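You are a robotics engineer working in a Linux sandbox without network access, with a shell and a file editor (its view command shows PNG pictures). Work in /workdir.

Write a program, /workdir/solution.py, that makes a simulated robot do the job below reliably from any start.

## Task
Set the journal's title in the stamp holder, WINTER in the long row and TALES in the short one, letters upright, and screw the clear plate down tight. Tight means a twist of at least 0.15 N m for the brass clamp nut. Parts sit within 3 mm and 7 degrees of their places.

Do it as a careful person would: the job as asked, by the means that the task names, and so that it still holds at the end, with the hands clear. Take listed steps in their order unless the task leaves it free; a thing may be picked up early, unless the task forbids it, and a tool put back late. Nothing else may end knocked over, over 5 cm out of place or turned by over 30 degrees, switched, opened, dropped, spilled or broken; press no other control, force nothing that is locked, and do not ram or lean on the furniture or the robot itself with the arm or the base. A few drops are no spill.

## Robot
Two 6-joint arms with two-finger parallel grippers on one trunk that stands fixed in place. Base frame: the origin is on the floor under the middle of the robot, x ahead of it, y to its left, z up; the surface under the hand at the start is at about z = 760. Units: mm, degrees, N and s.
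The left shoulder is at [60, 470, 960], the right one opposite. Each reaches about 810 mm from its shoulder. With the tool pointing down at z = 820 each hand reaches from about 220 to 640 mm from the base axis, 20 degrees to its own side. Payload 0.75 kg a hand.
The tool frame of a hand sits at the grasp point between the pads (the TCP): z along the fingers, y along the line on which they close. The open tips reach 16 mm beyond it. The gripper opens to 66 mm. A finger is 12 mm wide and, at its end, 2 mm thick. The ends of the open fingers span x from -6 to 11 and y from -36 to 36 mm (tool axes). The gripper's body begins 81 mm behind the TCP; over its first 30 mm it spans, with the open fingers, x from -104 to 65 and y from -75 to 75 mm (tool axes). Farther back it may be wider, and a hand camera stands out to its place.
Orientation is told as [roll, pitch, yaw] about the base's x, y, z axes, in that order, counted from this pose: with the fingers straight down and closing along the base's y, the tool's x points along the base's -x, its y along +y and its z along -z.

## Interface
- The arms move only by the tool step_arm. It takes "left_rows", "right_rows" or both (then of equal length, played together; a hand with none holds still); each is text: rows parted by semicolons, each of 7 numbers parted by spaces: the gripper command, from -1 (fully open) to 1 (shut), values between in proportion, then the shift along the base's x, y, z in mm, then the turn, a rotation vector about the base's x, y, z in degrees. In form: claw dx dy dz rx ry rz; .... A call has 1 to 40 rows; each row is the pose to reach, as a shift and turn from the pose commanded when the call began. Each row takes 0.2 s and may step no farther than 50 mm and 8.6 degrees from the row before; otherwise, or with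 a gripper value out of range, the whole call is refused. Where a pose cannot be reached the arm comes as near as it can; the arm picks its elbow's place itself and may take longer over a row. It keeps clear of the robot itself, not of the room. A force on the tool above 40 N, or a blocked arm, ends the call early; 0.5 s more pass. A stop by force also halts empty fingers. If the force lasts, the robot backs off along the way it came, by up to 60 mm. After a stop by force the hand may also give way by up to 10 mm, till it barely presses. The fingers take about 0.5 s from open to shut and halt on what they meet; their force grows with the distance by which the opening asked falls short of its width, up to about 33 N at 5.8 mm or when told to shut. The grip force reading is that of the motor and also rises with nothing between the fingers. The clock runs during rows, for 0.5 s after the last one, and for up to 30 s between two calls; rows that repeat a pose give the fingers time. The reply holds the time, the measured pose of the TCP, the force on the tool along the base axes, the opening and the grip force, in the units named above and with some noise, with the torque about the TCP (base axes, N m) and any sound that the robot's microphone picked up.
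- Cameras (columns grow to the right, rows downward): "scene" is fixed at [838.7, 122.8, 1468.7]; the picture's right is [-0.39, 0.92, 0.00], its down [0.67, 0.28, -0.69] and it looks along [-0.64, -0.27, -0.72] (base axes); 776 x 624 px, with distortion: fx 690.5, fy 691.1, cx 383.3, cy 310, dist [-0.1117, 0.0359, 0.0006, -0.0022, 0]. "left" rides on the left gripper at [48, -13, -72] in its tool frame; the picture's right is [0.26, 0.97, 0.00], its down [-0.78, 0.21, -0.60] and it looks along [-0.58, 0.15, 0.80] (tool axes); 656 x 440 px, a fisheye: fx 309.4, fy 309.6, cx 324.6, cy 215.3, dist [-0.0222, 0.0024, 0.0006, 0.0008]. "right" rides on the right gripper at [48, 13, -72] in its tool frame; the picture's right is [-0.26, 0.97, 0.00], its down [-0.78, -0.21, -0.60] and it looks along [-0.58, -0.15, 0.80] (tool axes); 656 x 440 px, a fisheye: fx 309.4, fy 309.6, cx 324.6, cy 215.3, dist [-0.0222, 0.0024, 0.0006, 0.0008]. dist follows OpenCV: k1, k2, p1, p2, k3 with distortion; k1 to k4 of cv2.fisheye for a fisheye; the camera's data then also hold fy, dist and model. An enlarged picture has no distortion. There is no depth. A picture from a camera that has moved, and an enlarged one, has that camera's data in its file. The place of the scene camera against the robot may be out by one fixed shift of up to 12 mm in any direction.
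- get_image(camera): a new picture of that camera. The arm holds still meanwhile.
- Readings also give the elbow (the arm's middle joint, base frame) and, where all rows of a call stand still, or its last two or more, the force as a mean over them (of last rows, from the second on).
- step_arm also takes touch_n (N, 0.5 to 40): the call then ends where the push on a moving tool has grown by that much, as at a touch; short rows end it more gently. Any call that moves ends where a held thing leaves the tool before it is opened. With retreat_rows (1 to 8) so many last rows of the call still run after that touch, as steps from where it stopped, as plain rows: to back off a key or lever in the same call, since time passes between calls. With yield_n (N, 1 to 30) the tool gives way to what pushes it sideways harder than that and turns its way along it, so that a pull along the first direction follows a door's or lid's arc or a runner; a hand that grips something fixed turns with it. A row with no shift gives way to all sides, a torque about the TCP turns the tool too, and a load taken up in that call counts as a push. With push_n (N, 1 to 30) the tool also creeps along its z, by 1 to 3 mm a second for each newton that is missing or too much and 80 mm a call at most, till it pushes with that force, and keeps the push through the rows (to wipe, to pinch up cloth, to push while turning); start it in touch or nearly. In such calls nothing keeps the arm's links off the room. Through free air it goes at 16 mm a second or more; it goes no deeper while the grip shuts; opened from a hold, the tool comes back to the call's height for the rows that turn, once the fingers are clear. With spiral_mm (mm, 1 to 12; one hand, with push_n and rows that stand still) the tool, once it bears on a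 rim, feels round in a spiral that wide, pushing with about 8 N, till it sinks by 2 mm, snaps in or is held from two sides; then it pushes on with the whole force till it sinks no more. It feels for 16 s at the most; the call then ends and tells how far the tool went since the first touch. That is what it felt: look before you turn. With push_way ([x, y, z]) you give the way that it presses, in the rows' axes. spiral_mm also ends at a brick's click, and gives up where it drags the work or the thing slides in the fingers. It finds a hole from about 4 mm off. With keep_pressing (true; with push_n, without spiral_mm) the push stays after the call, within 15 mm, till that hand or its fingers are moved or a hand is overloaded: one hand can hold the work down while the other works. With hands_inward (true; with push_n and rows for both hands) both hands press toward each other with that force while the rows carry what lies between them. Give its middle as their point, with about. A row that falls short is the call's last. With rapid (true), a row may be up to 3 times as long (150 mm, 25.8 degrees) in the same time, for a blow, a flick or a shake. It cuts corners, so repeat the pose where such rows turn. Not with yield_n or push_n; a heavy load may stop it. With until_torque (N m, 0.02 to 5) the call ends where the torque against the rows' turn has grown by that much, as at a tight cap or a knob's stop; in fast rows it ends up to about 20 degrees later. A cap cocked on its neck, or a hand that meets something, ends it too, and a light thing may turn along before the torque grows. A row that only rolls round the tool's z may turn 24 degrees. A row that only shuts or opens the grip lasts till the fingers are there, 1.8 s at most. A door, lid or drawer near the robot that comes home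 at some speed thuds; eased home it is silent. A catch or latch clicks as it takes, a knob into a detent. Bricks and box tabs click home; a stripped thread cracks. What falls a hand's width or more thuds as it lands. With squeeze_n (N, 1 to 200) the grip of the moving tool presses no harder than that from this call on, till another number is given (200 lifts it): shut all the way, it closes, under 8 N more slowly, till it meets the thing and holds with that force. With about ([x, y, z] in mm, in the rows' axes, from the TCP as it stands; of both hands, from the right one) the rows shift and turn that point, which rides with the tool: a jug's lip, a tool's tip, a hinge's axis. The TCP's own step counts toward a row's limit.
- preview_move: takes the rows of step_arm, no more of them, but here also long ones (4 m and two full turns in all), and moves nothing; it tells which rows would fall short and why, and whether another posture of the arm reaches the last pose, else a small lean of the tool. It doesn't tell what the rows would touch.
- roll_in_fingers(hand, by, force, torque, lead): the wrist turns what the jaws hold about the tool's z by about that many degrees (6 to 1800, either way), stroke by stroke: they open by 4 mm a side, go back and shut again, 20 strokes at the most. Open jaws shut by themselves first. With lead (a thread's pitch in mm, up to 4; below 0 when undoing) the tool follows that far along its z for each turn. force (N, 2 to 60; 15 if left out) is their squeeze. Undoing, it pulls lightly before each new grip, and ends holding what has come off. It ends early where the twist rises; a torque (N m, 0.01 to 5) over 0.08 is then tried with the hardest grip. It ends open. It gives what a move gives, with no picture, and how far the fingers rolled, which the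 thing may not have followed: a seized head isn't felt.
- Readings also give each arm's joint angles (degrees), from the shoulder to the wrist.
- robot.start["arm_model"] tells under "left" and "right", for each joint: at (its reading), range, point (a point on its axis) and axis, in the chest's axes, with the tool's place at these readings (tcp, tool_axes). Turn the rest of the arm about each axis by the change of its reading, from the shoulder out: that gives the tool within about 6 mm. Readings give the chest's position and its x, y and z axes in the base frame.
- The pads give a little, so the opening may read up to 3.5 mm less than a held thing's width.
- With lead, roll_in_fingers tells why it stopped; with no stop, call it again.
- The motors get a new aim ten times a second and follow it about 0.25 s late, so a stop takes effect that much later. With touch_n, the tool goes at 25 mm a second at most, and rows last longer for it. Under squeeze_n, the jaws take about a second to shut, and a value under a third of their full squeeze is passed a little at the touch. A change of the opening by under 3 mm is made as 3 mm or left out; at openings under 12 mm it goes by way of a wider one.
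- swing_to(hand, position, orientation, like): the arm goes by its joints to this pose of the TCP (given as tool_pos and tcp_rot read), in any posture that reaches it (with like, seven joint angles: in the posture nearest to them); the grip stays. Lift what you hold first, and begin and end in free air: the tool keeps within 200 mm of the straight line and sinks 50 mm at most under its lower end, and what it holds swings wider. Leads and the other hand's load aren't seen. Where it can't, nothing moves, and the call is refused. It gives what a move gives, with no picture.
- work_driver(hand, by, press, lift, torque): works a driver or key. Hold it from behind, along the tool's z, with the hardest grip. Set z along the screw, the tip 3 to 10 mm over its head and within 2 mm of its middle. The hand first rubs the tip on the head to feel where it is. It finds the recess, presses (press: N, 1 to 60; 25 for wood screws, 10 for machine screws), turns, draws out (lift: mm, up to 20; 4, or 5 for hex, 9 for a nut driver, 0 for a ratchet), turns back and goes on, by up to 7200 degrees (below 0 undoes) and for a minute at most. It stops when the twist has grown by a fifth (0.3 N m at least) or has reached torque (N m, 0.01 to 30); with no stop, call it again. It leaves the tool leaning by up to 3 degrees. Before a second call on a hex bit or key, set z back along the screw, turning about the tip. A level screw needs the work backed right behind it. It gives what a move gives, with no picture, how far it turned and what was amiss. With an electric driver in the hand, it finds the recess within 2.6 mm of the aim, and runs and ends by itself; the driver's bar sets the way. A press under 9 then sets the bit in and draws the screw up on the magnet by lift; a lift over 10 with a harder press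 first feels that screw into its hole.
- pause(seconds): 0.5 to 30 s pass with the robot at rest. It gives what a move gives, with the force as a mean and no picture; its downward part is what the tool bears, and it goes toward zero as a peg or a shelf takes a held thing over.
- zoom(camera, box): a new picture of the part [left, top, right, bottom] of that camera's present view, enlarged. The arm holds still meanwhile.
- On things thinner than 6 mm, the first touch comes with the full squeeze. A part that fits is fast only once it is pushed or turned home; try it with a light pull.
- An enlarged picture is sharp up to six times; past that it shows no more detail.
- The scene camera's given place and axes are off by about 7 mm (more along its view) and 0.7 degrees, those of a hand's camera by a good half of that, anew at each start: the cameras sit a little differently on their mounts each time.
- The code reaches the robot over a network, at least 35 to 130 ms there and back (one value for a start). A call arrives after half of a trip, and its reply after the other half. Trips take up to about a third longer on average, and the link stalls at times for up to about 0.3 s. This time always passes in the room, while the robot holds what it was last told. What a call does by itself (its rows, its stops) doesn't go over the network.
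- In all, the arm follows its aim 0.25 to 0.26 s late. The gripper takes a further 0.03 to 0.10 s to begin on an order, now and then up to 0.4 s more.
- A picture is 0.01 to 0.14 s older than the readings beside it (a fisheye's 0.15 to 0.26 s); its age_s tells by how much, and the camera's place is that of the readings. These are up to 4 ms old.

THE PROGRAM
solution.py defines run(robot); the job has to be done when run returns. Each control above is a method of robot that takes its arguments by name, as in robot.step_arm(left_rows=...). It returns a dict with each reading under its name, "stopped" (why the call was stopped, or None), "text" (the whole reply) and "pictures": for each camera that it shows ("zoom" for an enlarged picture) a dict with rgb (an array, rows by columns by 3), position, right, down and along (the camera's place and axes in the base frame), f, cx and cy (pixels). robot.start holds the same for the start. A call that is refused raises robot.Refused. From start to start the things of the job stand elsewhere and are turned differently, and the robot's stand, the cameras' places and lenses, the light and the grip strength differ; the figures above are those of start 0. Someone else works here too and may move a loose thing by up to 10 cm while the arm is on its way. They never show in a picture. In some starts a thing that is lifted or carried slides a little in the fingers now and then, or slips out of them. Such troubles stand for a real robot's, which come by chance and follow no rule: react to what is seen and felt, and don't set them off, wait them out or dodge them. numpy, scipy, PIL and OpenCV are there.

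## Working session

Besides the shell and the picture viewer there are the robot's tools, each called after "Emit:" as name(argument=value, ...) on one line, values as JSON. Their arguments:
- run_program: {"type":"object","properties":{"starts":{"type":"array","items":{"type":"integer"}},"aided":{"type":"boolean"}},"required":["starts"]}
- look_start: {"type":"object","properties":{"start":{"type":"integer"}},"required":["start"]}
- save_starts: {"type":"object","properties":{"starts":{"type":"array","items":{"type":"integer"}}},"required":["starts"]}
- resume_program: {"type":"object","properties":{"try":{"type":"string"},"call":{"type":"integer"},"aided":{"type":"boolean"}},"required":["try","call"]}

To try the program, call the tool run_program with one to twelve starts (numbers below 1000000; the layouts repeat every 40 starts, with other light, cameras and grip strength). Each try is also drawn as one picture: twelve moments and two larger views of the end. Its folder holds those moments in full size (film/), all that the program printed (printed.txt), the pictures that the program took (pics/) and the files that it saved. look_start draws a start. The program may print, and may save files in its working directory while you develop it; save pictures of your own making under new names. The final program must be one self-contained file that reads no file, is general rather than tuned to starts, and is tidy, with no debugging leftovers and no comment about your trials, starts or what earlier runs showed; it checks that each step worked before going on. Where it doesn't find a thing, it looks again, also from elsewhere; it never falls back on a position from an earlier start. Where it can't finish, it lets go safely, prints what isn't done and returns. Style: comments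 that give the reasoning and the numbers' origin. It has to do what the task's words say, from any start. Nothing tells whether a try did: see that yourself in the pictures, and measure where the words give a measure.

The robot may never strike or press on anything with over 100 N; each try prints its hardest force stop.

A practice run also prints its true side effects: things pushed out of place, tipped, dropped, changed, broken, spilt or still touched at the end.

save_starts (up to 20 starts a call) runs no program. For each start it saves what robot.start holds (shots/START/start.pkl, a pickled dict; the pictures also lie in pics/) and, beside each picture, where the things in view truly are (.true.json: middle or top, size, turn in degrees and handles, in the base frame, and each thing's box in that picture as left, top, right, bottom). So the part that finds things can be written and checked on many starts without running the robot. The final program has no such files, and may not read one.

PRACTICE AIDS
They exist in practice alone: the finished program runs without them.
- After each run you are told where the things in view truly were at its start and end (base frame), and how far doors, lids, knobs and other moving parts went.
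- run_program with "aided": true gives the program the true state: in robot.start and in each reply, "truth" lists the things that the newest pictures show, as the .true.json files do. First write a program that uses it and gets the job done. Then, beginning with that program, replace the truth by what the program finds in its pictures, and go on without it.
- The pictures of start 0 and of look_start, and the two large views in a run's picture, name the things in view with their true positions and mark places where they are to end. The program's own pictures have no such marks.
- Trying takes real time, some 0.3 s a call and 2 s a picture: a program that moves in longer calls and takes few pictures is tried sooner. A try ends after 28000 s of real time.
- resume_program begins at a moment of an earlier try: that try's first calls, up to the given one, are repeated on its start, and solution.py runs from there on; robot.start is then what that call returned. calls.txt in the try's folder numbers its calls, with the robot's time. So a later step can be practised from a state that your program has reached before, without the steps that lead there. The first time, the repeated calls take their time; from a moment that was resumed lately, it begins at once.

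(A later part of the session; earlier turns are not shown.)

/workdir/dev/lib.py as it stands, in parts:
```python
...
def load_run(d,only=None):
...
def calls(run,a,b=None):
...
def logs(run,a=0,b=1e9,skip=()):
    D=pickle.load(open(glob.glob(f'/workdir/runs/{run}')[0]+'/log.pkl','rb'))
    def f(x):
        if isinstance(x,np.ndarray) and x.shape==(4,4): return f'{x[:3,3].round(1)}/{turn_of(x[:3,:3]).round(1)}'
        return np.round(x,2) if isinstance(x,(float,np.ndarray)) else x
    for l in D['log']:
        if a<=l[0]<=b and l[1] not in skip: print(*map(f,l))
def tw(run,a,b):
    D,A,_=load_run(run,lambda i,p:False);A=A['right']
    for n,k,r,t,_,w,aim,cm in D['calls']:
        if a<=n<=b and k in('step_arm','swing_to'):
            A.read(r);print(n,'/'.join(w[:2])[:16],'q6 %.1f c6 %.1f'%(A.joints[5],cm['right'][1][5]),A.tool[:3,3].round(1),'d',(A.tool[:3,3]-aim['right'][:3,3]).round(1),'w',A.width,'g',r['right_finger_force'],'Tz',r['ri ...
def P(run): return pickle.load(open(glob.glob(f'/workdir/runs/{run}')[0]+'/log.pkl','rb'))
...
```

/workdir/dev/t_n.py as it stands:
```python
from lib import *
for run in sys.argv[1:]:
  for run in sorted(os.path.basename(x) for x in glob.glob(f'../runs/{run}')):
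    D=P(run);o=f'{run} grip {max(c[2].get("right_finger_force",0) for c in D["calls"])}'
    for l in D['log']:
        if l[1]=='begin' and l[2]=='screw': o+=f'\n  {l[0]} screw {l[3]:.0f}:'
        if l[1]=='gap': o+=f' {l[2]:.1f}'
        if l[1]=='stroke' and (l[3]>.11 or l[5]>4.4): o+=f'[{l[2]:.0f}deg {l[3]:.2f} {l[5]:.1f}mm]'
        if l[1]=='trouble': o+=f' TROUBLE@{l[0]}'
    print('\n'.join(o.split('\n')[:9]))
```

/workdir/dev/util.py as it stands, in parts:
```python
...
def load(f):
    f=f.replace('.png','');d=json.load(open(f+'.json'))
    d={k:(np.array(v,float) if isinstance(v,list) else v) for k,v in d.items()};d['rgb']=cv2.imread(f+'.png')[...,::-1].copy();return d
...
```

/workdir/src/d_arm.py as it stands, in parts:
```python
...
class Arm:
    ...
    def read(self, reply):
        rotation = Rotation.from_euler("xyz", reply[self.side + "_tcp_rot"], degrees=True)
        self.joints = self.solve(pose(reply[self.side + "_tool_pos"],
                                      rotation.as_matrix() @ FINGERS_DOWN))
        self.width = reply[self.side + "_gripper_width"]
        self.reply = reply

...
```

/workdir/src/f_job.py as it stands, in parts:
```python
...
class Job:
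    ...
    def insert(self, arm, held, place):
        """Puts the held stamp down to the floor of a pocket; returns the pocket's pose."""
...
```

```bash
cd /workdir/dev; cat lib.py; cat ed.py; cat ../runs/029*/printed.txt; python3 t_n.py '029*' '028*' '027*'
```

```text
import glob,pickle,json,sys,time
for _f in sorted(glob.glob('/workdir/src/*.py')): exec(compile(open(_f).read(),_f,'exec'))
sys.path.insert(0,'/workdir/dev');from mont import mont
np.set_printoptions(precision=2,suppress=True,linewidth=200)
class Fake: pass
import os
def pic(d,D,i):
    p=D['views'][i]
    if 'png' in p: return cv2.imdecode(p['png'],1)
    F=sorted(glob.glob(f'/workdir/runs/{d}/pics/*zoom.png'),key=lambda f:int(os.path.basename(f).split('_')[0]))[-len(D['views']):]
    return cv2.imread(F[i])[...,::-1].copy()
NOTE=lambda *a:None
def load_run(d,only=None):
    D=pickle.load(open(glob.glob(f'/workdir/runs/{d}')[0]+'/log.pkl','rb'));r=Fake();r.start=D['start'];A={s:Arm(r,s) for s in('left','right')};V=[]
    for s in A:
        if np.ndim(D['cal'][s][0])==2: A[s].errors,A[s].mount=D['cal'][s]
    for i,p in enumerate(D['views']):
        if only and not only(i,p): continue
        if 'rgb' not in p: p=dict(p,rgb=pic(d,D,i))
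        a=A[p['side']];a.joints,a.width=p['joints'],p['width'];v=View(p,a);v.rgb=p['rgb'];v.tag=p['tag'];v.extra=p.get('extra');v.index=i;V.append(v)
    for s in A:
        if 'cast' in D and len(D['cast'][s])>=4: A[s].cast=np.r_[D['cast'][s][:4],4*D['cast'][s][2]]
        elif V: A[s].cast=table_colour([v for v in V if v.arm is A[s]] or V)
    return D,A,V
def bgr(v,g=1): return np.ascontiguousarray((255*(v.rgb[...,::-1]/255)**g).astype(np.uint8))
def dots(im,v,P,col=(0,255,0),s=1,r=1):
    for p in v.pixels(np.asarray(P,float).reshape(-1,3)): cv2.circle(im,tuple(np.clip(((p+.5)*s-.5)*8,-1e5,1e5).round().astype(int).tolist()),int(8*r),col,-1,16,3)
    return im
def truth(s):
    S=pickle.load(open(f'/workdir/shots/{s%40}/start.pkl','rb'));T={}
    for c in('scene','left','right'):
        for t in json.load(open(f'/workdir/shots/{s%40}/pics/000_{c}.true.json'))['things']: T[t['name'],tuple(t['centre'])]=t
    return list(T.values())
def align(s,V):
    """rigid map from true base frame to the calibrated one, from labels"""
    tr=[t for t in truth(s) if t['name'].startswith('letter') and t['name'].endswith('stamp') and not t['tilt']];P=[];Q=[]
    for v in V:
        for k,T,sc in standing_stamps(v):
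            c=min(tr,key=lambda t:length(t['centre'][:2]-T[:2,3]));p=np.add(c['centre'],(0,0,21))
            if length(p[:2]-T[:2,3])<16 and c['name'][7].upper()==k: P.append(p);Q.append(v.on_level(v.pixels(T[None,:3,3]),p[2])[0])
    x=least_squares(lambda x:(at(flat(x[0],x[1],0,x[2]),P)-Q).ravel(),np.zeros(3),loss='soft_l1').x;return flat(x[0],x[1],0,x[2])
HOLD=lambda s:flat({20:490,22:490,38:490,28:540}.get(s%40,440),min([-240,-190,-140,-90],key=lambda y:abs(y-235-[t for t in truth(s) if 'plate' in t['name']][0]['centre'][1])),760,-90)
def show(run,idx,n=3,size=400,g=.8):
    D=pickle.load(open(f'/workdir/runs/{run}/log.pkl','rb'));ims=[]
    for i in idx:
        p=D['views'][i];im=np.ascontiguousarray((255*(pic(run,D,i)[...,::-1]/255)**g).astype(np.uint8));im=cv2.resize(im,(size,size),interpolation=cv2.INTER_AREA);cv2.putText(im,f"{i%len(D['views'])} {p['tag']} c{p['extra']['call']}",(4,14),0,.45,(0,255,255),1);ims.append(im)
    tile(ims,n)
def tile(ims,n,f='/workdir/dev/p.png'):
    while len(ims)%n: ims.append(np.zeros_like(ims[0]))
    cv2.imwrite(f,np.vstack([np.hstack(ims[i:i+n]) for i in range(0,len(ims),n)]))
def calls(run,a,b=None):
    D,A,_=load_run(run,lambda i,p:False);C=[c for c in D['calls'] if a<=c[0]<=(b or 1e9)] if a>0 else D['calls'][a:];last={}
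    for n,k,r,t,_,w,aim,*_ in C:
        o=[]
        for s in A:
            if s+'_tool_pos' not in r: continue
            A[s].read(r);T=A[s].tool
            if aim[s] is not None and (s not in last or length(last[s]-T[:3,3])>.15 or k=='zoom' and s==last.get('s')): o.append(f"{s[0]} {T[:3,3].round(1)} d{(T[:3,3]-aim[s][:3,3]).round(1)} rot{length(turn_of(T[:3,:3].T@aim[s][:3,:3])):.1f} w{A[s].width} F{r[s+'_ft_force']}");last['s']=s
            last[s]=T[:3,3]
        if k!='pause': print(n,k[:4],r.get('time',''),'/'.join(w[:3]),*o,r.get('stopped') or '')
def jl(run,a,b,side='right'):
    D,A,_=load_run(run,lambda i,p:False);A=A[side];pq=pc=None
    for n,k,r,t,_,w,aim,cm in D['calls']:
        if a<=n<=b and k=='step_arm':
            A.read(r);q=A.joints;c=cm[side][1];tg=A.joints_for(aim[side])+cm[side][0]
            if pq is not None: print(n,w[1][:6],'dtg',(tg-pq[1])[[0,1,2,4]],'dq',(q-pq[0])[[0,1,2,4]],'q-tg',(q-tg)[[0,1,2,4]],'dz %.1f'%(A.tool[2,3]-aim[side][2,3]),r[side+'_ft_force'])
            else: print('q',q,'lever z',A.levers(q,(0,0,0))[:,2],'droop',q-A.command_for(q,0),'fric',A.command_for(q,1)-A.command_for(q,0))
            pq=q,tg
def logs(run,a=0,b=1e9,skip=()):
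    D=pickle.load(open(glob.glob(f'/workdir/runs/{run}')[0]+'/log.pkl','rb'))
    def f(x):
        if isinstance(x,np.ndarray) and x.shape==(4,4): return f'{x[:3,3].round(1)}/{turn_of(x[:3,:3]).round(1)}'
        return np.round(x,2) if isinstance(x,(float,np.ndarray)) else x
    for l in D['log']:
        if a<=l[0]<=b and l[1] not in skip: print(*map(f,l))
def tw(run,a,b):
    D,A,_=load_run(run,lambda i,p:False);A=A['right']
    for n,k,r,t,_,w,aim,cm in D['calls']:
        if a<=n<=b and k in('step_arm','swing_to'):
            A.read(r);print(n,'/'.join(w[:2])[:16],'q6 %.1f c6 %.1f'%(A.joints[5],cm['right'][1][5]),A.tool[:3,3].round(1),'d',(A.tool[:3,3]-aim['right'][:3,3]).round(1),'w',A.width,'g',r['right_finger_force'],'Tz',r['right_torque'][2],r['right_ft_force'],(r.get('stopped') or '')[:30])
def P(run): return pickle.load(open(glob.glob(f'/workdir/runs/{run}')[0]+'/log.pkl','rb'))
def troubles(run):
    D=P(run);print(run,'rss %.0f cpu %.0f'%(D.get('rss',0),D.get('cpu',0)),*[f'[{l[0]}] {l[2][:45]}' for l in D['log'] if l[1]=='trouble'][:int(sys.argv[1]) if len(sys.argv)>1 else 3],sep=' | ')
def vidx(run,call,n=1):
    D=P(run);k=max(i for i,p in enumerate(D['views']) if p['extra']['call']<=call);return list(range(k-n+1,k+1))
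def shows(items,n=3,size=400,g=.8):
    ims=[]
    for run,call,k in items:
        D=P(run)
        for i in vidx(run,call,k):
            p=D['views'][i];im=np.ascontiguousarray((255*(pic(run,D,i)[...,::-1]/255)**g).astype(np.uint8));im=cv2.resize(im,(size,size),interpolation=cv2.INTER_AREA);cv2.putText(im,f"{run[9:]} {p['tag']} c{p['extra']['call']}",(4,14),0,.45,(0,0,255),1);ims.append(im)
    tile(ims,n)
import os
os.chdir('/workdir')
def sub(f,a,b):
    f=[x for x in __import__('glob').glob(f'src/{f}*.py')][0] if '/' not in f else f
    s=open(f).read();assert s.count(a)==1,(f,a,s.count(a));open(f,'w').write(s.replace(a,b))
def between(f,a,b,new):
    """replace from a up to (not including) b; b=None: to the end"""
    f=[x for x in __import__('glob').glob(f'src/{f}*.py')][0] if '/' not in f else f
    s=open(f).read();assert s.count(a)==1,(f,a,s.count(a));i=s.index(a);j=len(s) if b is None else s.index(b,i+1);open(f,'w').write(s[:i]+new+s[j:])
^^
  File "solution.py", line 966, in travel
    self.glide((overhead(self.aim), 12), (overhead(goal), 28), (goal, 12))
    ~~~~~~~~~~^^^^^^^^^^^^^^^^^^^^^^^^^^^^^^^^^^^^^^^^^^^^^^^^^^^^^^^^^^^^
  File "solution.py", line 961, in glide
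    self.send(commands + [commands[-1], self.command_for(joints, 0)])
    ~~~~~~~~~^^^^^^^^^^^^^^^^^^^^^^^^^^^^^^^^^^^^^^^^^^^^^^^^^^^^^^^^
  File "solution.py", line 936, in send
    raise Trouble(f"the {self.side} arm did not get there: {reason}")
<run_path>.Trouble: the right arm did not get there: stopped in row 6 (right hand): the force on the tool passed its limit at 40 N (the readings are from after the stop); the commanded pose is now the measured one

029_start108 grip 21.6
028_start115 grip 20.8 5.5 4.7 4.2 3.2 2.7 1.1 0.2 -0.5[155deg 0.21 1.8mm] 1.0[285deg 0.19 0.9mm] -1.1[10deg 0.22 0.1mm]
027_start101 grip 34.1
  621 screw 75: 5.7 5.1 4.0 3.4 2.1 1.9 0.8
  768 screw -75: 5.9 5.2 3.9 3.1 2.3 1.9 0.3 0.3
  944 screw 75: 0.8
  980 screw -75: -0.3
027_start102 grip 28.8
  670 screw 75: TROUBLE@676
  755 screw 75: 5.1 4.3 3.5 3.1 1.7 1.4 0.5
  895 screw -75: 5.9 5.1 3.6 3.3 2.2 1.5 -0.0 -0.7
  1083 screw 75: 0.7
  1116 screw -75: -0.9
027_start104 grip 24.0
  702 screw 75: 5.8 5.0 4.0 3.2 2.4 1.7 0.5
  860 screw -75: 5.8 4.9 3.9 2.8 2.3 1.5 1.0 -0.3 -0.8 -1.0 -1.2
  1111 screw 75: 0.4
  1151 screw -75: -0.6 -0.7
  1208 screw 75: 0.3
  1239 screw -75: -0.6 -0.6
027_start108 grip 22.1 TROUBLE@345
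  996 screw 75: 6.0 5.4 4.4 3.4 3.2 2.4 1.0
  1130 screw -75: 6.6 5.8 4.7 4.0 3.2 2.4 1.2 0.5 TROUBLE@1315
  1394 screw 75: 0.8
  1414 screw -75: 0.0 TROUBLE@1446
  1530 screw 75: 1.1
  1549 screw -75: -0.2 -0.3 -0.2 0.1 -0.0 0.2 -0.1 -0.1 -0.4 0.3 0.0
  1760 screw 75: 1.0
  1800 screw -75: -0.2 0.0 TROUBLE@1844
027_start115 grip 21.0 TROUBLE@491
  711 screw 75: 5.8 5.4 4.5 3.5 2.7 1.5 0.8
  845 screw -75: 5.2 5.0 3.6 3.4 2.3 1.1 0.2 -0.5 -0.7 -1.4 TROUBLE@1056
  1137 screw 75: 1.8 1.3 1.0
  1197 screw -75: -0.4 -0.7 -0.9 -0.7 -0.8 TROUBLE@1282
  1361 screw 75: 1.4 0.9
  1392 screw -75: -0.4 -0.4
  1432 screw 75: 0.8 0.9 1.4 1.0 0.8 1.2 0.6 1.3 1.0 0.9 0.6 0.8 TROUBLE@1636
  1719 screw 75: 1.3 0.7
027_start116 grip 34.0
  830 screw 75: 6.4 5.7 5.0 3.9 3.1 2.4 1.4 0.4
  976 screw -75: 6.1 5.4 4.3 3.7 2.7 1.5 1.0 -0.3
  1162 screw 75: 0.5
  1188 screw -75: -0.2
027_start118 grip 34.0
  760 screw 75: 6.1 5.2 4.8 4.0 2.9 1.9 1.0
  911 screw -75: 6.1 6.1 4.8 3.8 3.3 1.9 1.0 0.0
  1094 screw 75: 1.3 0.1
  1145 screw -75: 0.6
027_start90 grip 33.9 TROUBLE@625
  858 screw 75: 6.5 5.5 4.7 3.9 2.8 2.1 1.3 1.1
  1011 screw -75: 6.9 6.3 5.1 4.0 3.3 2.5 1.4 0.8
  1178 screw 75: 1.0
  1204 screw -75: 0.5
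```

```bash
cd /workdir; cat src/b_view.py src/c1_labels.py
```

```text
# ---------------------------------------------------------------- pictures

# Channels of a picture. The colour ones are log ratios, so that shadows and
# exposure drop out and a colour cast is a mere offset. Against the table, wood
# reads 0.5 in WARM, the stamps' rubber 0.8 in RED and brass 0.3 in YELLOW. TINT is
# RED smoothed and amplified, so that the clear plate takes 0.3 and more off it.
LIGHT, WARM, RED, YELLOW, TINT = range(5)


def sample(image, pixels, outside=0):
    grid = pixels.reshape(-1, pixels.shape[-2], 2).astype(np.float32)
    values = cv2.remap(image, grid, None, cv2.INTER_LINEAR,
                       borderMode=cv2.BORDER_CONSTANT, borderValue=outside)
    return values.reshape(pixels.shape[:-1])


def disc(radius):
    return cv2.getStructuringElement(cv2.MORPH_ELLIPSE, (2 * int(radius) + 1,) * 2)


@functools.lru_cache(maxsize=4)
def channels_of(view):
    # The offset of 12 grey levels keeps grain in dark parts out of the ratios.
    r, g, b = cv2.split(cv2.GaussianBlur(view.rgb.astype(np.float32), (0, 0), 0.8) + 12)
    warm, red = np.log(r / b), np.log(r / g)
    # Wood is 2.2 times as WARM as it is RED, so it drops out of YELLOW.
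    return (r + g + b) / 3, warm, red, warm - 2.2 * red, 4 * cv2.GaussianBlur(red, (0, 0), 2)


class View:
    """An enlarged (so undistorted) hand picture and the place of its camera."""

    channels = property(channels_of)

    def __init__(self, picture, arm):
        self.rgb, self.f = picture["rgb"], picture["f"]
        self.centre = np.array([picture["cx"], picture["cy"]])
        self.arm, self.joints, self.width = arm, arm.joints, arm.width
        self.place()

    def place(self, tool=None):
        """Takes the camera's place from the arm's present calibration."""
        self.tool = self.arm.tool_at(self.joints) if tool is None else tool
        self.camera = self.tool @ self.arm.mount
        self.eye = self.camera[:3, 3]
        self.hidden = self.mask([at(self.tool, part) for part in finger_hulls(self.width)], 3)

    def unmasked(self):
        """The same view, for a held thing, which may lie in front of the fingers."""
        view = copy.copy(self)
        view.hidden = np.zeros_like(self.hidden)
        return view

    def depth(self, points):
        return (points - self.eye) @ self.camera[:3, 2]

    def pixels(self, points):
        local = (points - self.eye) @ self.camera[:3, :3]
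        return self.centre + self.f * local[..., :2] / np.maximum(local[..., 2:], 1)

    def rays(self, pixels):
        """Lines of sight in the camera's own axes."""
        slope = (np.asarray(pixels, float) - self.centre) / self.f
        return np.concatenate([slope, np.ones_like(slope[..., :1])], -1)

    def on_level(self, pixels, height):
        return meet_level(self.camera, self.rays(pixels), height)

    def shows(self, points):
        return sample(self.hidden, self.pixels(points), 1) == 0

    def values(self, channel, points):
        return sample(self.channels[channel], self.pixels(points))

    def blobs(self, mask, least):
        """The pixels (column, row) of each connected part of a mask outside the fingers."""
        _, parts, stats, _ = cv2.connectedComponentsWithStats(np.uint8(mask & (self.hidden == 0)))
        return [np.argwhere(parts[y:y + h, x:x + w] == part)[:, ::-1] + (x, y)
                for part, (x, y, w, h, area) in enumerate(stats) if part and area >= least]

    def mask(self, bodies, grow=0):
        """The pixels covered by convex bodies, each given by its corners."""
        mask = np.zeros(self.rgb.shape[:2], np.uint8)
        for points in bodies:
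            sixteenths = np.clip(self.pixels(points) * 16, -2e5, 2e5).round().astype(np.int32)
            cv2.fillConvexPoly(mask, cv2.convexHull(sixteenths), 1, cv2.LINE_8, 4)
        return cv2.dilate(mask, disc(grow))


def meet_level(camera, rays, height):
    rays = rays @ camera[:3, :3].T
    return camera[:3, 3] + rays * (height - camera[2, 3]) / np.minimum(rays[..., 2:], -0.05)


def level_grid(middle, half, step, height):
    """Points of a level square; x runs along the columns and y along the rows."""
    steps = np.arange(-half, half + step / 2, step)
    return np.stack(np.broadcast_arrays(middle[0] + steps, middle[1] + steps[:, None], height), -1)


# An edge model is a table of sample points on an object. Its columns: the point,
# the edge's direction, the side on which the channel is higher (zeros: either
# side), the channel.

def edge(start, end, higher, channel, step=1.5, trim=1.0):
    start, end = np.asarray(start, float), np.asarray(end, float)
    span, along = length(end - start), unit(end - start)
    count = int(max(0, span - 2 * trim) / step) + 1
    stations = np.linspace(trim, span - trim, count) if count > 1 else np.array([span / 2])
    return np.c_[start + stations[:, None] * along, np.tile(np.r_[along, higher, channel], (count, 1))]


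def outline(view, frame, body, channel, sign=1, step=1.5):
    """The silhouette of a convex body; sign tells if the channel is higher inside."""
    hull = cv2.convexHull(view.pixels(at(frame, body)).astype(np.float32), returnPoints=False)[:, 0]
    eye, rows = at(inverse(frame), view.eye), []
    for a, b in zip(body[hull], body[np.roll(hull, 1)]):
        inward = unit(np.cross(a - eye, b - eye))
        inward *= np.sign(inward @ (body.mean(0) - eye))
        rows.append(edge(a, b, sign * inward, channel, step, trim=min(1, length(a - b) / 2)))
    return np.vstack(rows)


def project_edges(view, frame, edges):
    """Pixels of the sample points, and their normals toward the higher side."""
    pixels = view.pixels(at(frame, edges[:, :3]))
    along, higher = (view.pixels(at(frame, edges[:, :3] + 0.1 * edges[:, i:i + 3])) - pixels
                     for i in (3, 6))
    normals = unit(along)[:, ::-1] * (1, -1)
    return pixels, normals * np.where(np.sum(higher * normals, 1) < 0, -1, 1)[:, None]


def find_edges(view, frame, edges, reach, hidden):
    """Looks along each normal, up to reach pixels, for the step in the channel.

    Returns the steps' pixels, the normals, weights (0 where there is no step),
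    and which points are in view at all.
    """
    pixels, normals = project_edges(view, frame, edges)
    shifts = np.arange(-reach - 2, reach + 3)
    across = pixels[:, None] + normals[:, None] * shifts[:, None]
    profiles = np.zeros(across.shape[:2], np.float32)
    for channel in np.unique(edges[:, 9]).astype(int):
        rows = edges[:, 9] == channel
        beside = 1.5 * normals[rows, None, ::-1] * (1, -1)
        values = sum(sample(view.channels[channel], across[rows] + k * beside) for k in (-1, 0, 1)) / 3
        profiles[rows] = values / (values.mean(1, keepdims=True) + 1) if channel == LIGHT else values
    slopes = profiles[:, 2:] - profiles[:, :-2]
    slopes = np.where(edges[:, 6:9].any(1)[:, None], slopes, abs(slopes))
    blind = cv2.dilate(sample(hidden, across, 1), np.ones((1, 5), np.uint8))[:, 2:-2] > 0
    before, middle, after = slopes[:, :-2], slopes[:, 1:-1], slopes[:, 2:]
    # 0.04 is about three times the grain's share in a slope.
    peaks = (middle >= before) & (middle > after) & (middle > 0.04) & ~blind
    merit = peaks * np.sqrt(abs(middle)) * np.exp(-0.7 * (shifts[2:-2] / reach) ** 2)
    best = np.arange(len(edges)), merit.argmax(1)
    a, b, c = before[best], middle[best], after[best]
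    shift = best[1] - reach + peaks[best] * 0.5 * (a - c) / np.minimum(a - 2 * b + c, -1e-6)
    seen = ~blind[:, reach] & (view.depth(at(frame, edges[:, :3])) > 15)
    return pixels + normals * shift[:, None], normals, seen * peaks[best] * np.clip(b / 0.16, 0, 1), seen


def fit(views, frame, model, slack, reaches, covers=()):
    """Moves a pose till the model's edges lie on those in the views.

    model(view, pose) gives the edges, slack how far each of the three shifts and
    three turns (object axes) may be expected to go, reaches the search ranges in
    mm, one per round, and covers any bodies that hide part of the object.
    Returns the pose, the share of edge points that fit, and their number.
    """
    start, stiffness = frame, 1 / np.square(slack)
    hiddens = [view.hidden | view.mask(covers, 2) for view in views]
    for reach in reaches:
        sightings = []
        for view, hidden in zip(views, hiddens):
            edges = model(view, frame)
            pixels = max(2, round(reach * view.f / length(frame[:3, 3] - view.eye)))
            sightings.append((view, edges[:, :3], pixels, *find_edges(view, frame, edges, pixels, hidden)))
        for iteration in range(4):
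            back = inverse(frame) @ start
            matrix, pull = np.diag(stiffness), stiffness * np.r_[back[:3, 3], turn_of(back[:3, :3])]
            fitting = visible = 0
            for view, points, pixels, targets, normals, weights, seen in sightings:
                local = at(inverse(view.camera) @ frame, points)
                misses = np.sum((targets - view.pixels(at(frame, points))) * normals, 1)
                slopes = np.c_[normals, -np.sum(normals * local[:, :2], 1) / local[:, 2]]
                slopes = slopes * view.f / local[:, 2:] @ view.camera[:3, :3].T @ frame[:3, :3]
                slopes = np.c_[slopes, np.radians(np.cross(points, slopes))]
                trust = 0.5 * weights / (1 + (misses / max(0.7, pixels / (2 + iteration))) ** 2) ** 2
                matrix, pull = matrix + slopes.T * trust @ slopes, pull + slopes.T @ (trust * misses)
                fitting, visible = fitting + np.sum((weights > 0) & (abs(misses) < 1.6)), visible + seen.sum()
            change = np.linalg.solve(matrix, pull)
            frame = frame @ pose(change[:3], turn(change[3:]))
    return frame, fitting / max(visible, 1), fitting


def plan_view(views, middle, half, step, height):
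    """The views merged into one picture from above, of things at that height.

    Returns its grid of points, its LIGHT, WARM and RED (0 on the table),
    and where anything was seen. The steepest view of a spot counts most.
    """
    grid = level_grid(middle, half, step, height)
    maps, weights = np.zeros((3, *grid.shape[:2])), np.zeros(grid.shape[:2])
    for view in views:
        weight = view.shows(grid) * (view.depth(grid) > 15) * unit(view.eye - grid)[..., 2] ** 20
        light = np.log(np.maximum(view.values(LIGHT, grid), 12) / np.percentile(view.channels[LIGHT], 80))
        maps += weight * np.array([light] + [view.values(channel, grid) - view.arm.cast[channel]
                                             for channel in (WARM, RED)])
        weights += weight
    return grid, (maps / np.maximum(weights, 1e-12)).astype(np.float32), weights > 1e-4


def best_match(grid, maps, pattern, half, yaws, method=cv2.TM_CCOEFF_NORMED):
    """Where a pattern correlates best with maps from above, as (pose, correlation).

    pattern(x, y) gives one array per map, for points up to half from its middle.
    """
    step = grid[0, 1, 0] - grid[0, 0, 0]
    margin = round(half / step)
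    patch = level_grid((0, 0), margin * step, step, 0.0)
    padded = [np.pad(values, margin) for values in maps]
    # A faint chequer gives blank parts a defined (and low) correlation.
    padded = [np.float32(values + 0.02 * (np.indices(values.shape).sum(0) % 2)) for values in padded]
    best = None, -1
    for yaw in yaws:
        x, y, _ = np.moveaxis(patch @ about(2, yaw), -1, 0)
        scores = np.mean([cv2.matchTemplate(values, np.float32(template), method)
                          for values, template in zip(padded, pattern(x, y))], 0)
        place = np.unravel_index(scores.argmax(), scores.shape)
        if scores[place] > best[1]:
            best = flat(*grid[place], yaw), scores[place]
    return best


def within(x, y, half_x, half_y):
    return (abs(x) < half_x) & (abs(y) < half_y)
# ---------------------------------------------------------------- stamps

# A stamp is 14 x 14 x 42 mm. Its frame is in the middle of the label on its top,
# x to the letter's right, y to its head.
STAMP = corners((-7, 7), (-7, 7), (-42, 0))
WOOD = corners((-7, 7), (-7, 7), (-38, 0))
RUBBER = corners((-6, 6), (-6, 6), (-42, -38))
LABEL = 6.1                         # half the label's width, measured
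TURNABLE = "HINOS"                  # letters that read the same upside down
# Outlines of the printed letters, traced in sixtieths of LABEL; a hole follows "|".
GLYPHS = {
    "A": "-40,-41 -24,-41 -17,-20 16,-20 24,-41 40,-41 9,41 -10,41 | -13,-7 12,-7 0,30",
    "D": "-35,41 -35,-41 0,-41 14,-38 24,-32 33,-21 38,-2 36,14 30,27 21,35 10,40 | -19,28 "
         "2,28 13,24 20,14 22,1 20,-12 14,-22 4,-28 -19,-28",
    "E": "-31,41 -31,-41 34,-41 34,-28 -15,-28 -15,-6 28,-6 28,7 -15,7 -15,28 31,28 31,41",
    "H": "-34,41 -34,-41 -18,-41 -18,-6 18,-6 18,-41 34,-41 34,41 18,41 18,8 -18,8 -18,41",
    "I": "-9,41 -9,-41 8,-41 8,41",
    "L": "-28,41 -28,-41 32,-41 32,-28 -12,-28 -12,41",
    "N": "-35,41 -35,-41 -21,-41 -21,22 15,-41 34,-41 34,41 20,41 20,-22 -16,41",
    "O": "0,40 -16,37 -29,29 -37,16 -39,0 -36,-17 -28,-30 -16,-37 0,-40 15,-37 28,-29 36,-16 "
         "39,0 36,16 28,29 15,37 | 0,28 12,25 20,15 23,0 20,-15 12,-25 0,-28 -13,-25 -21,-15 "
         "-24,0 -21,15 -13,25",
    "P": "-32,41 -32,-41 -16,-41 -16,-12 7,-12 20,-8 30,-1 35,14 32,28 23,37 8,41 | -16,28 "
         "5,28 14,26 18,15 15,5 6,1 -16,1",
    "R": "-35,41 -35,-41 -20,-41 -20,-10 2,-10 19,-41 37,-41 17,-7 29,1 35,16 31,31 21,38 8,41 "
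         "| -20,28 6,28 15,25 19,16 16,7 7,3 -20,3",
    "S": "-24,35 -30,28 -32,16 -29,7 -19,0 13,-9 18,-15 17,-24 6,-30 -11,-28 -20,-18 -35,-20 "
         "-27,-34 -11,-41 10,-41 22,-36 30,-29 34,-18 30,-5 20,3 -12,12 -17,19 -12,28 0,30 "
         "10,28 16,20 31,23 25,35 12,41 -8,41",
    "T": "-35,41 -35,28 -9,28 -9,-41 8,-41 8,28 34,28 34,41",
    "W": "-41,30 -26,-31 -12,-31 0,16 11,-31 25,-31 41,30 30,30 18,-17 6,30 -6,30 -19,-17 "
         "-30,30",
}


def ring(points, sign, channel, step):
    """Edges round a level loop about the origin; sign tells if the channel is higher inside."""
    return np.vstack([edge(a, b, -sign * unit((a + b) * (1, 1, 0)), channel, step, min(0.6, length(a - b) / 2))
                      for a, b in zip(points, np.roll(points, -1, 0))])


def label_picture(letter):
    """Paper (1) and ink (0), at 16 pixels a millimetre."""
    loops = [np.array([point.split(",") for point in loop.split()], float) * LABEL / 60
             for loop in GLYPHS[letter].split("|")]
    sixteenths = [((loop * 16 + 159.5) * 16).round().astype(np.int32) for loop in loops]
    picture = cv2.fillPoly(np.ones((320, 320), np.float32), sixteenths, 0, cv2.LINE_8, 4)
    return cv2.GaussianBlur(picture, (0, 0), 4)


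def label_border(view, frame):
    """Colour tells paper from wood in any light, but is blurred: it serves only from close by."""
    close = view.f / length(frame[:3, 3] - view.eye) > 5.5
    return BORDERS[WARM if close else LIGHT]


SQUARE = np.array([(-1.0, -1, 0), (1, -1, 0), (1, 1, 0), (-1, 1, 0)])
BORDERS = {LIGHT: ring(LABEL * SQUARE, 1, LIGHT, 0.5), WARM: ring(LABEL * SQUARE, -1, WARM, 0.5)}
LABEL_PICTURES = {letter: label_picture(letter) for letter in GLYPHS}
LABEL_GRID = level_grid((0, 0), 5.2, 0.4, 0.0)


def printed(letter, points):
    return sample(LABEL_PICTURES[letter], points[..., :2] * 16 + 159.5)


def normalised(values):
    values = values.ravel() - values.mean()
    return values / (length(values) + 1e-9)


def ink_moments(points):
    """The ink's middle, and its size as a share of a typical letter's (3.2 mm rms)."""
    middle = points.mean(0)
    return middle, np.sqrt(np.mean(length(points - middle) ** 2)) / 3.2


def letter_bank():
    """Every letter at every sixth degree, centred and scaled by its ink."""
    keys, patterns, fine = [], [], level_grid((0, 0), 5, 0.1, 0.0)
    for letter in GLYPHS:
        middle, size = ink_moments(fine[printed(letter, fine) < 0.5])
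        for yaw in range(0, 360, 6):
            keys.append((yaw, middle, size))
            patterns.append(normalised(printed(letter, middle + size * LABEL_GRID @ about(2, yaw))))
    return keys, np.array(patterns)


BANK_KEYS, BANK_PATTERNS = letter_bank()
SQUARE_KEYS = list(itertools.product(GLYPHS, range(0, 360, 90)))
SQUARE_PATTERNS = np.array([normalised(printed(letter, LABEL_GRID @ about(2, yaw)))
                            for letter, yaw in SQUARE_KEYS])


def ink_map(view, distance):
    """Brightness as a share of that round about (strokes are under 3.5 mm wide): no shadows."""
    light = view.channels[LIGHT]
    return light / cv2.morphologyEx(light, cv2.MORPH_CLOSE, disc(1.75 * view.f / distance))


def read_square(view, ink, frame):
    """What a label at that pose shows, as (likeness, letter, the letter's turn on it)."""
    scores = SQUARE_PATTERNS @ normalised(sample(ink, view.pixels(at(frame, LABEL_GRID))))
    return scores.max(), *SQUARE_KEYS[scores.argmax()]


def standing_stamps(view):
    """The upright stamps in a view, as (letter, pose, merit). A label's size gives its height."""
    height, found = TABLE + 46, []
    ink = ink_map(view, view.eye[2] - height)
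    for pixels in view.blobs(ink < 0.62, 20):
        middle, size = ink_moments(view.on_level(pixels, height))
        # Beyond a slant of 42 degrees a label on a stamp's side would pass for its top.
        if not 0.6 < size < 1.5 or arc_of(unit(view.eye - middle)[2]) > 42:
            continue
        scores = BANK_PATTERNS @ normalised(sample(ink, view.pixels(middle + size * LABEL_GRID)))
        for index in np.argsort(-scores)[:8]:
            if scores[index] < 0.65:
                break
            yaw, glyph_middle, glyph_size = BANK_KEYS[index]
            guess = flat(*view.eye + (middle - view.eye) * glyph_size / size, yaw) @ pose(-glyph_middle)
            frame, share, count = fit([view], guess, label_border, (3, 3, 20, 0.1, 0.1, 20),
                                      (0.8, 0.8, 0.4))
            likeness, letter, turned = read_square(view, ink, frame)
            # True readings have a likeness of 0.9 and more.
            if likeness > 0.85 and share > 0.7 and count > 65:
                # A stamp stands on the table (42), the rack (58) or something between.
                if 35 < frame[2, 3] - TABLE < 64:
                    found.append((letter, flat(*frame[:3, 3], yaw_of(frame) + turned), count))
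                break
    return found


def lying(x, y, z, yaw):
    """The pose of a stamp that lies with its middle there and its top toward the yaw."""
    return flat(x, y, z, yaw) @ pose((21, 0, 0), about(1, 90))


def is_lying(frame):
    return frame[2, 2] < 0.5


def middle_of(frame):
    return at(frame, (0, 0, -21))


def lying_edges(view, frame):
    return np.vstack([outline(view, frame, np.vstack([WOOD, RUBBER]), WARM, step=1.2),
                      outline(view, frame, RUBBER, RED, step=1.2)])


def lying_stamps(view, standing):
    """The stamps on their side in a view, as (None, pose, merit): each has a red end."""
    found, covers = [], [at(frame, STAMP) for frame in standing]
    scale = view.f / (view.eye[2] - TABLE)
    red = (view.channels[RED] > view.arm.cast[RED] + 0.55) & (view.mask(covers, 2.5 * scale) == 0)
    for pixels in view.blobs(red, 6 * scale ** 2):
        foot, size = ink_moments(view.on_level(pixels, TABLE + 10))
        if size > 2.5 or length(foot - view.eye) > 330:
            continue
        best = None, 0, 0
        for yaw in range(0, 360, 15):
            guess = lying(*foot[:2], TABLE + 7, yaw) @ pose((0, 0, 19))
            # Only where the body would lie on something of wood's colour.
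            if np.median(view.values(WARM, at(guess, corners([-7], (-4, 0, 4), (-34, -27, -20))))) \
                    > view.arm.cast[WARM] + 0.25:
                best = max(best, fit([view], guess, lying_edges, (8, 6, 6, 12, 0.1, 0.1),
                                     (4, 3, 1.5, 0.6), covers), key=lambda result: result[2])
        frame, share, count = best
        if share > 0.6 and count > 60 and 2 < middle_of(frame)[2] - TABLE < 38:
            found.append((None, lying(*middle_of(frame), angle_of(frame[1, 2], frame[0, 2])), count))
    return found


def held_stamp(view, expected):
    """The pose of the stamp in the fingers, by its label, or None.

    Between the pads it can only slide in their plane and swing about their line.
    """
    view, ink = view.unmasked(), ink_map(view, length(expected[:3, 3] - view.eye))
    pinch = view.tool @ pose(PINCH)
    slack = np.r_[3, 3, 3, 1 + 15 * abs(view.tool[:3, 1] @ expected[:3, :3])]

    def likeness(frame):
        return read_square(view, ink, frame)[0]

    def misfit(frame):
        edges = label_border(view, frame)
        targets, normals, weights, _ = find_edges(view, frame, edges, 3, view.hidden)
        misses = np.sum((targets - view.pixels(at(frame, edges[:, :3]))) * normals, 1)
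        return np.mean(np.where(weights > 0, np.minimum(abs(misses), 1.5), 1.5))

    def doubt(frame):
        # A square looks nearly the same under two swings, and so does the label on the stamp's
        # side; but the true pose fits to 0.1 pixel if seen well, and large swings are rare.
        swing = length(turn_of(expected[:3, :3].T @ frame[:3, :3]))
        return misfit(frame) - 2 * likeness(frame) + 0.008 * swing

    guesses = [max((pinch @ pose((x, 0, z), about(1, swing)) @ inverse(pinch) @ expected
                    for x in range(-9, 10) for z in range(-9, 13, 3)), key=likeness)
               for swing in range(-36, 37, 9)]
    frame = min((fit([view], guess, label_border, slack, (1.0, 0.6, 0.3))[0] for guess in guesses), key=doubt)
    return frame if misfit(frame) < 0.7 and likeness(frame) > 0.85 else None
```

```bash
cd /workdir/dev; cat > t.py <<'E'
from lib import *
calls('029_start108',1150,1200)
logs('029_start108')
E
python3 t.py
```

```text
1150 step 2220.8 glide/settle/fit_nut l [299.7 361.6 960.7] d[-0.3 -0.3  0.7] rot0.2 w23.0 F[0.9, -0.8, 0.6] r [494.8 -73.8 862.9] d[0.1 0.3 5.2] rot0.6 w22.6 F[-12.6, -11.0, -1.5] 
1151 step 2223.0 glide/settle/fit_nut r [494.6 -74.5 860.8] d[-0.1 -0.4  3.2] rot0.3 w22.6 F[4.3, 4.1, 0.7] 
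1152 step 2224.2 glide/lower/fit_nut r [495.6 -73.7 857.5] d[0.9 0.3 2.8] rot0.6 w22.6 F[3.4, 3.3, 2.0] 
1153 step 2225.3 glide/lower/fit_nut r [494.8 -73.5 855.5] d[0.2 0.5 3.8] rot0.5 w22.6 F[-12.6, -11.2, -1.2] 
1154 step 2226.5 glide/lower/fit_nut r [494.4 -74.  848.3] d[-0.2  0.  -0.4] rot0.2 w22.6 F[-11.0, -8.6, -1.8] 
1155 step 2227.7 glide/lower/fit_nut r [494.2 -74.4 844.4] d[-0.4 -0.4 -1.3] rot0.2 w22.6 F[0.3, 0.1, -0.2] 
1156 step 2228.8 glide/lower/fit_nut 
1157 step 2230.0 glide/lower/fit_nut r [494.4 -74.4 842. ] d[-0.2 -0.4  2.4] rot0.2 w22.2 F[6.4, 7.2, 7.1] 
1158 step 2231.2 glide/lower/fit_nut r [494.4 -74.2 842. ] d[-0.2 -0.2  4.7] rot0.2 w22.2 F[-4.4, -4.0, 5.0] 
1159 step 2232.3 glide/lower/fit_nut r [494.6 -74.2 841.9] d[-0.  -0.1  7. ] rot0.3 w22.2 F[-0.7, -0.7, 10.5] 
1160 step 2233.5 glide/lower/fit_nut r [494.6 -74.2 839.4] d[-0.  -0.1  6.8] rot0.4 w22.2 F[-10.8, -10.3, 2.0] 
1161 step 2235.7 glide/fit_nut/screw r [495.9 -77.3 848.8] d[ 1.2 -3.2 -3.8] rot0.5 w22.2 F[-11.1, -10.2, -6.2] 
1162 step 2237.4 glide/travel/fit_nut r [483.7 -85.8 847.9] d[-20.2  16.8 -34.8] rot4.5 w22.6 F[-12.8, -13.0, -7.1] stopped in row 6 (right hand): the force on the tool passed its limit at 40 N (the readings are from after the stop); the commanded pose is now the measured one
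1163 swin 2238.2 swing/anchor/glide r [482.6 -85.9 845.4] d[-1.1 -0.1 -4.4] rot0.3 w22.4 F[6.8, 5.4, -4.6] 
1136 nut 0.85 [-0.48  0.16  2.07]
1147 nut 0.86 [-0.5   0.07 -0.26]
1147 holder 0.08 0.8941583 7 [-2.1 -0.1  0. ]/[0. 0. 0.]
1160 nut left 1.79
```

```bash
cd /workdir/dev; cat > t.py <<'E'
from lib import *
o=[]
for run in sorted(os.path.basename(x) for x in glob.glob('../runs/02[5-9]*')):
    try: D=P(run)
    except Exception: continue
    o+=[round(l[2],1) for l in D['log'] if l[1]=='nut left']
print(np.array(o))
# twist estimator in free air and on free nuts
D,A,_=load_run('028_start115',lambda i,p:False);A=A['right'];fr=[];ro=[]
for n,k,r,t,_,w,aim,cm in D['calls']:
    if k=='step_arm' and cm['right'][1] is not None:
        A.read(r)
        if w[0]=='twist' and w[1]=='centre_on': fr.append((0.147*(cm['right'][1][5]-A.joints[5]),r['right_torque'][2]))
E
python3 t.py; python3 - <<'E'
import sys;sys.path.insert(0,'/workdir/dev')
from lib import *
tw('028_start115',1020,1075)
E
```

```text
[5.7 6.  6.4 6.  6.2 5.4 4.6 5.6 5.7 6.1 6.6 5.8 6.  5.7 5.6 3.4 5.8 4.8 6.2 5.4 5.5 4.7 6.7 5.8 6.2 6.1 6.4 6.3 4.5 1.8]
1020 glide/roll q6 -99.7 c6 -119.5 [ 438.1 -104.7  837.1] d [ 0.2 -0.8  0.4] w 22.4 g 19.8 Tz 0.0 [3.0, 2.6, 0.1] 
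1021 glide/roll q6 -79.6 c6 -99.4 [ 438.7 -103.7  837. ] d [-0.  -0.7  0.4] w 22.4 g 19.8 Tz -0.03 [3.4, 2.1, 0.2] 
1022 glide/roll q6 -59.9 c6 -79.5 [ 439.4 -103.5  836.8] d [-0.4 -0.9  0.2] w 22.4 g 19.8 Tz 0.0 [-1.7, -1.2, -0.1] 
1023 glide/roll q6 -40.1 c6 -59.6 [ 440.3 -103.2  836.4] d [-0.7 -0.7 -0.1] w 22.4 g 19.6 Tz 0.09 [3.9, 4.1, 3.9] 
1024 glide/roll q6 -20.7 c6 -39.7 [ 441.3 -103.5  836.7] d [-0.8 -0.7  0.3] w 22.4 g 19.8 Tz 0.21 [-5.3, -5.6, -0.7] 
1025 glide/roll q6 -16.0 c6 -19.8 [ 441.4 -103.6  836.7] d [-1.  -0.6  0.3] w 22.4 g 19.9 Tz 0.2 [-2.3, -2.9, 0.4] 
1026 glide/roll q6 -11.0 c6 -14.9 [ 441.6 -103.7  836.7] d [-1.  -0.6  0.3] w 22.4 g 20.2 Tz 0.22 [-3.7, -3.8, 0.2] 
1027 glide/roll q6 -6.3 c6 -9.9 [ 441.8 -103.7  836.7] d [-1.1 -0.5  0.3] w 22.4 g 19.6 Tz 0.24 [-3.8, -3.5, -0.1] 
1028 twist/stroke q6 -6.3 c6 -4.9 [ 441.8 -103.7  836.6] d [-1.1 -0.5  0.2] w 22.4 g 19.8 Tz 0.05 [-3.7, -3.4, 0.9] 
1029 grip/let_go q6 -6.3 c6 -6.3 [ 441.8 -103.5  837. ] d [-1.1 -0.2  0.6] w 40.3 g 0.0 Tz 0.01 [-2.0, -1.3, -0.4] 
1030 glide/let_go q6 -6.3 c6 -6.3 [ 442.7 -102.4  873.5] d [-0.2  0.8  1.1] w 40.3 g 0.1 Tz -0.03 [4.9, 5.4, -0.7] 
1031 glide/travel q6 120.3 c6 -6.3 [ 438.5 -258.8  877.6] d [-0.8  0.4  0.3] w 50.2 g 0.1 Tz 0.01 [-1.9, -1.0, -1.4] 
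1032 swing/renew_comm q6 120.2 c6 120.0 [ 438.6 -258.9  877.7] d [-0.7  0.3  0.4] w 50.2 g 0.0 Tz 0.04 [-2.5, -1.6, -1.1] 
1035 grip/screw q6 120.0 c6 120.0 [ 438.9 -259.   877.9] d [-0.3  0.2  0.6] w 32.3 g 0.0 Tz 0.03 [2.3, 2.5, -0.4] 
1036 glide/settle q6 119.9 c6 120.0 [ 440.1 -260.   856.3] d [-0.2  0.1  0. ] w 32.3 g 0.1 Tz -0.03 [4.3, 2.3, -0.6] 
1037 glide/lower q6 119.9 c6 119.9 [ 440.3 -259.9  850. ] d [ 0.   0.2 -0.3] w 32.3 g 0.2 Tz -0.06 [5.0, 2.3, -0.9] 
1038 glide/lower q6 119.9 c6 119.9 [ 440.  -260.1  845.3] d [-0.3 -0.   1. ] w 32.3 g 0.1 Tz 0.06 [-3.1, -1.0, -1.1] 
1039 glide/lower q6 120.1 c6 119.9 [ 439.9 -260.7  838.3] d [-0.5 -0.6  0. ] w 32.3 g 0.1 Tz -0.01 [-3.3, -1.2, -1.0] 
1040 grip/centre_on q6 119.9 c6 119.9 [ 439.7 -259.7  838.3] d [-0.6  0.4 -0. ] w 44.2 g 0.1 Tz 0.0 [-0.5, -0.4, -0.1] 
1041 twist/centre_on q6 -159.8 c6 119.9 [ 440.3 -259.9  838.6] d [0.  0.2 0.3] w 44.2 g 0.1 Tz 0.0 [0.9, 0.8, -0.8] 
1044 glide/settle q6 -159.6 c6 -160.0 [ 436.7 -259.3  839.2] d [-0.9 -1.1  1. ] w 44.2 g 0.0 Tz 0.03 [-0.9, -0.4, -0.8] 
1045 glide/settle q6 -159.7 c6 -159.6 [ 437.6 -258.3  838.6] d [-0.  -0.1  0.4] w 44.2 g 0.1 Tz 0.06 [-2.5, -0.9, -1.3] 
1046 grip/shut q6 -159.6 c6 -159.6 [ 437.5 -257.9  838.6] d [-0.1  0.2  0.4] w 22.4 g 19.8 Tz 0.0 [3.5, 1.5, -0.7] 
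1047 glide/roll q6 -139.7 c6 -159.6 [ 437.8 -256.9  838.5] d [0.2 0.1 0.3] w 22.1 g 19.9 Tz 0.05 [0.2, -0.9, 0.5] 
1048 glide/roll q6 -119.7 c6 -139.4 [ 438.2 -256.3  838.6] d [ 0.2 -0.4  0.4] w 22.1 g 20.7 Tz 0.06 [-0.5, -0.3, 1.3] 
1049 glide/roll q6 -99.6 c6 -119.3 [ 438.8 -255.8  838.4] d [-0.  -0.9  0.3] w 22.1 g 19.4 Tz 0.03 [-0.4, 0.0, -0.2] 
1050 glide/roll q6 -79.5 c6 -99.2 [ 439.6 -255.4  838.4] d [-0.2 -1.   0.3] w 22.1 g 20.1 Tz 0.09 [-3.1, -1.6, 0.2] 
1051 glide/roll q6 -59.9 c6 -79.3 [ 440.4 -255.4  838.3] d [-0.6 -1.2  0.3] w 22.1 g 19.8 Tz 0.06 [-1.8, -2.3, 1.1] 
1052 glide/roll q6 -39.9 c6 -59.4 [ 441.1 -255.3  838. ] d [-1.1 -0.8  0.1] w 22.1 g 19.9 Tz 0.1 [-5.0, -3.2, 0.3] 
1053 glide/roll q6 -20.2 c6 -39.5 [ 441.9 -255.7  838.1] d [-1.3 -0.6  0.3] w 22.1 g 19.9 Tz 0.12 [-5.1, -2.8, -0.2] 
1054 glide/roll q6 -0.8 c6 -19.7 [ 442.4 -256.   838.3] d [-1.5 -0.1  0.5] w 22.1 g 19.5 Tz 0.2 [-3.6, -2.6, 0.2] 
1055 glide/roll q6 4.1 c6 0.2 [ 442.5 -256.2  838.3] d [-1.6  0.1  0.5] w 22.1 g 19.8 Tz 0.15 [-3.8, -1.2, 0.7] 
1056 glide/roll q6 9.1 c6 5.1 [ 442.6 -256.4  838.3] d [-1.6  0.1  0.5] w 22.1 g 19.9 Tz 0.15 [-4.8, -2.2, -0.4] 
1057 glide/roll q6 13.9 c6 10.1 [ 442.7 -256.6  838.3] d [-1.6  0.2  0.5] w 22.1 g 19.7 Tz 0.22 [-5.1, -3.0, -0.2] 
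1058 glide/roll q6 19.0 c6 15.1 [ 442.7 -257.1  837.9] d [-1.6  0.   0.1] w 22.1 g 19.8 Tz 0.21 [-5.1, -3.3, -0.2] 
1059 glide/roll q6 24.1 c6 20.1 [ 442.8 -257.2  837.8] d [-1.5  0.1  0. ] w 22.1 g 20.4 Tz 0.17 [-2.9, -1.6, 0.0] 
1060 glide/roll q6 29.2 c6 25.0 [ 442.9 -257.5  837.8] d [-1.4  0.2  0.1] w 22.1 g 19.9 Tz 0.16 [-4.7, -1.9, -0.5] 
1061 glide/roll q6 33.9 c6 30.0 [ 442.7 -257.6  837.9] d [-1.6  0.4  0.2] w 22.1 g 20.1 Tz 0.16 [-1.7, -0.8, 1.9] 
1062 glide/roll q6 38.9 c6 35.0 [ 442.7 -257.8  837.8] d [-1.6  0.5  0.1] w 22.1 g 20.2 Tz 0.16 [-0.6, -0.3, 2.0] 
1063 glide/roll q6 43.9 c6 40.0 [ 442.7 -257.9  837.8] d [-1.5  0.6  0.1] w 22.1 g 20.0 Tz 0.15 [-0.1, 0.4, -0.1] 
1064 glide/roll q6 49.1 c6 45.0 [ 442.6 -258.2  837.8] d [-1.5  0.6  0.1] w 22.1 g 20.4 Tz 0.2 [-2.5, -1.4, -0.3] 
1065 glide/roll q6 54.1 c6 50.0 [ 442.6 -258.4  837.7] d [-1.4  0.6  0.1] w 22.1 g 20.0 Tz 0.17 [-1.5, -0.8, 0.1] 
1066 glide/roll q6 59.1 c6 55.0 [ 442.5 -258.7  837.7] d [-1.4  0.7  0.1] w 22.1 g 19.6 Tz 0.14 [-2.1, -0.8, 0.1] 
1067 glide/roll q6 63.9 c6 59.9 [ 442.6 -258.9  837.7] d [-1.1  0.7  0.1] w 22.1 g 20.5 Tz 0.16 [4.0, 2.3, 2.4] 
1068 glide/roll q6 68.9 c6 64.9 [ 442.4 -259.1  837.7] d [-1.2  0.7  0.1] w 22.1 g 20.2 Tz 0.16 [0.5, 1.5, 0.8] 
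1069 glide/roll q6 74.0 c6 69.9 [ 442.3 -259.2  837.7] d [-1.1  0.8  0.1] w 22.1 g 20.2 Tz 0.18 [-0.3, -0.3, 0.4] 
1070 glide/roll q6 79.0 c6 74.9 [ 442.2 -259.4  837.6] d [-0.9  0.9  0. ] w 22.1 g 20.1 Tz 0.23 [0.4, 0.2, 0.2] 
1071 glide/roll q6 83.9 c6 79.9 [ 442.  -259.5  837.7] d [-0.9  0.9  0.1] w 22.1 g 19.7 Tz 0.13 [1.3, 1.2, 0.6] 
1072 glide/roll q6 89.1 c6 84.9 [ 441.8 -259.7  837.7] d [-0.9  0.9  0.1] w 22.4 g 20.4 Tz 0.16 [0.8, 1.1, -1.0] 
1073 glide/roll q6 93.8 c6 89.9 [ 441.5 -259.8  837.6] d [-0.9  0.9  0.1] w 22.4 g 19.8 Tz 0.17 [0.2, 0.9, 0.9] 
1074 glide/roll q6 98.8 c6 94.9 [ 441.4 -259.6  837.5] d [-0.7  1.2  0. ] w 22.4 g 19.4 Tz 0.16 [1.6, 1.1, -1.1] 
1075 glide/roll q6 103.9 c6 99.9 [ 441.3 -259.6  837.5] d [-0.5  1.3  0. ] w 22.4 g 20.0 Tz 0.17 [0.8, 1.2, 0.5] 
```

```bash
cd /workdir/dev; python3 - <<'E'
import json
J=json.load(open('/workdir/shots/35/pics/000_scene.true.json'))
print(J.keys())
for t in J['things']:
    if 'nut' in t['name'] or 'plate' in t['name'] or 'holder' in t['name']: print(t)
E
ls ../runs/028_start115; python3 - <<'E'
import sys;sys.path.insert(0,'/workdir/dev')
from lib import *
D=P('028_start115');print(list(D['snaps']));tw('028_start115',1075,1110)
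E
```

```text
dict_keys(['time_s', 'things'])
{'name': 'clear clamp plate', 'centre': [388.0, -425.0, 779.0], 'size': [180.0, 54.0, 6.0], 'yaw': -90.0, 'tilt': 0, 'foot_top_z': [776.0, 782.0], 'box': [440, 170, 529, 239]}
{'name': 'brass clamp nut', 'centre': [465.0, -484.0, 767.0], 'size': [24.0, 23.0, 14.0], 'yaw': -100.0, 'tilt': 0, 'foot_top_z': [760.0, 774.0], 'box': [467, 164, 481, 177]}
{'name': 'brass clamp nut', 'centre': [318.0, -442.0, 775.0], 'size': [24.0, 23.0, 14.0], 'yaw': 78.0, 'tilt': 0, 'foot_top_z': [768.0, 782.0], 'box': [516, 213, 531, 226]}
calls.txt
film
film.png
log.pkl
pics
printed.txt
solution.pyTraceback (most recent call last):
  File "<stdin>", line 3, in <module>
KeyError: 'snaps'
```

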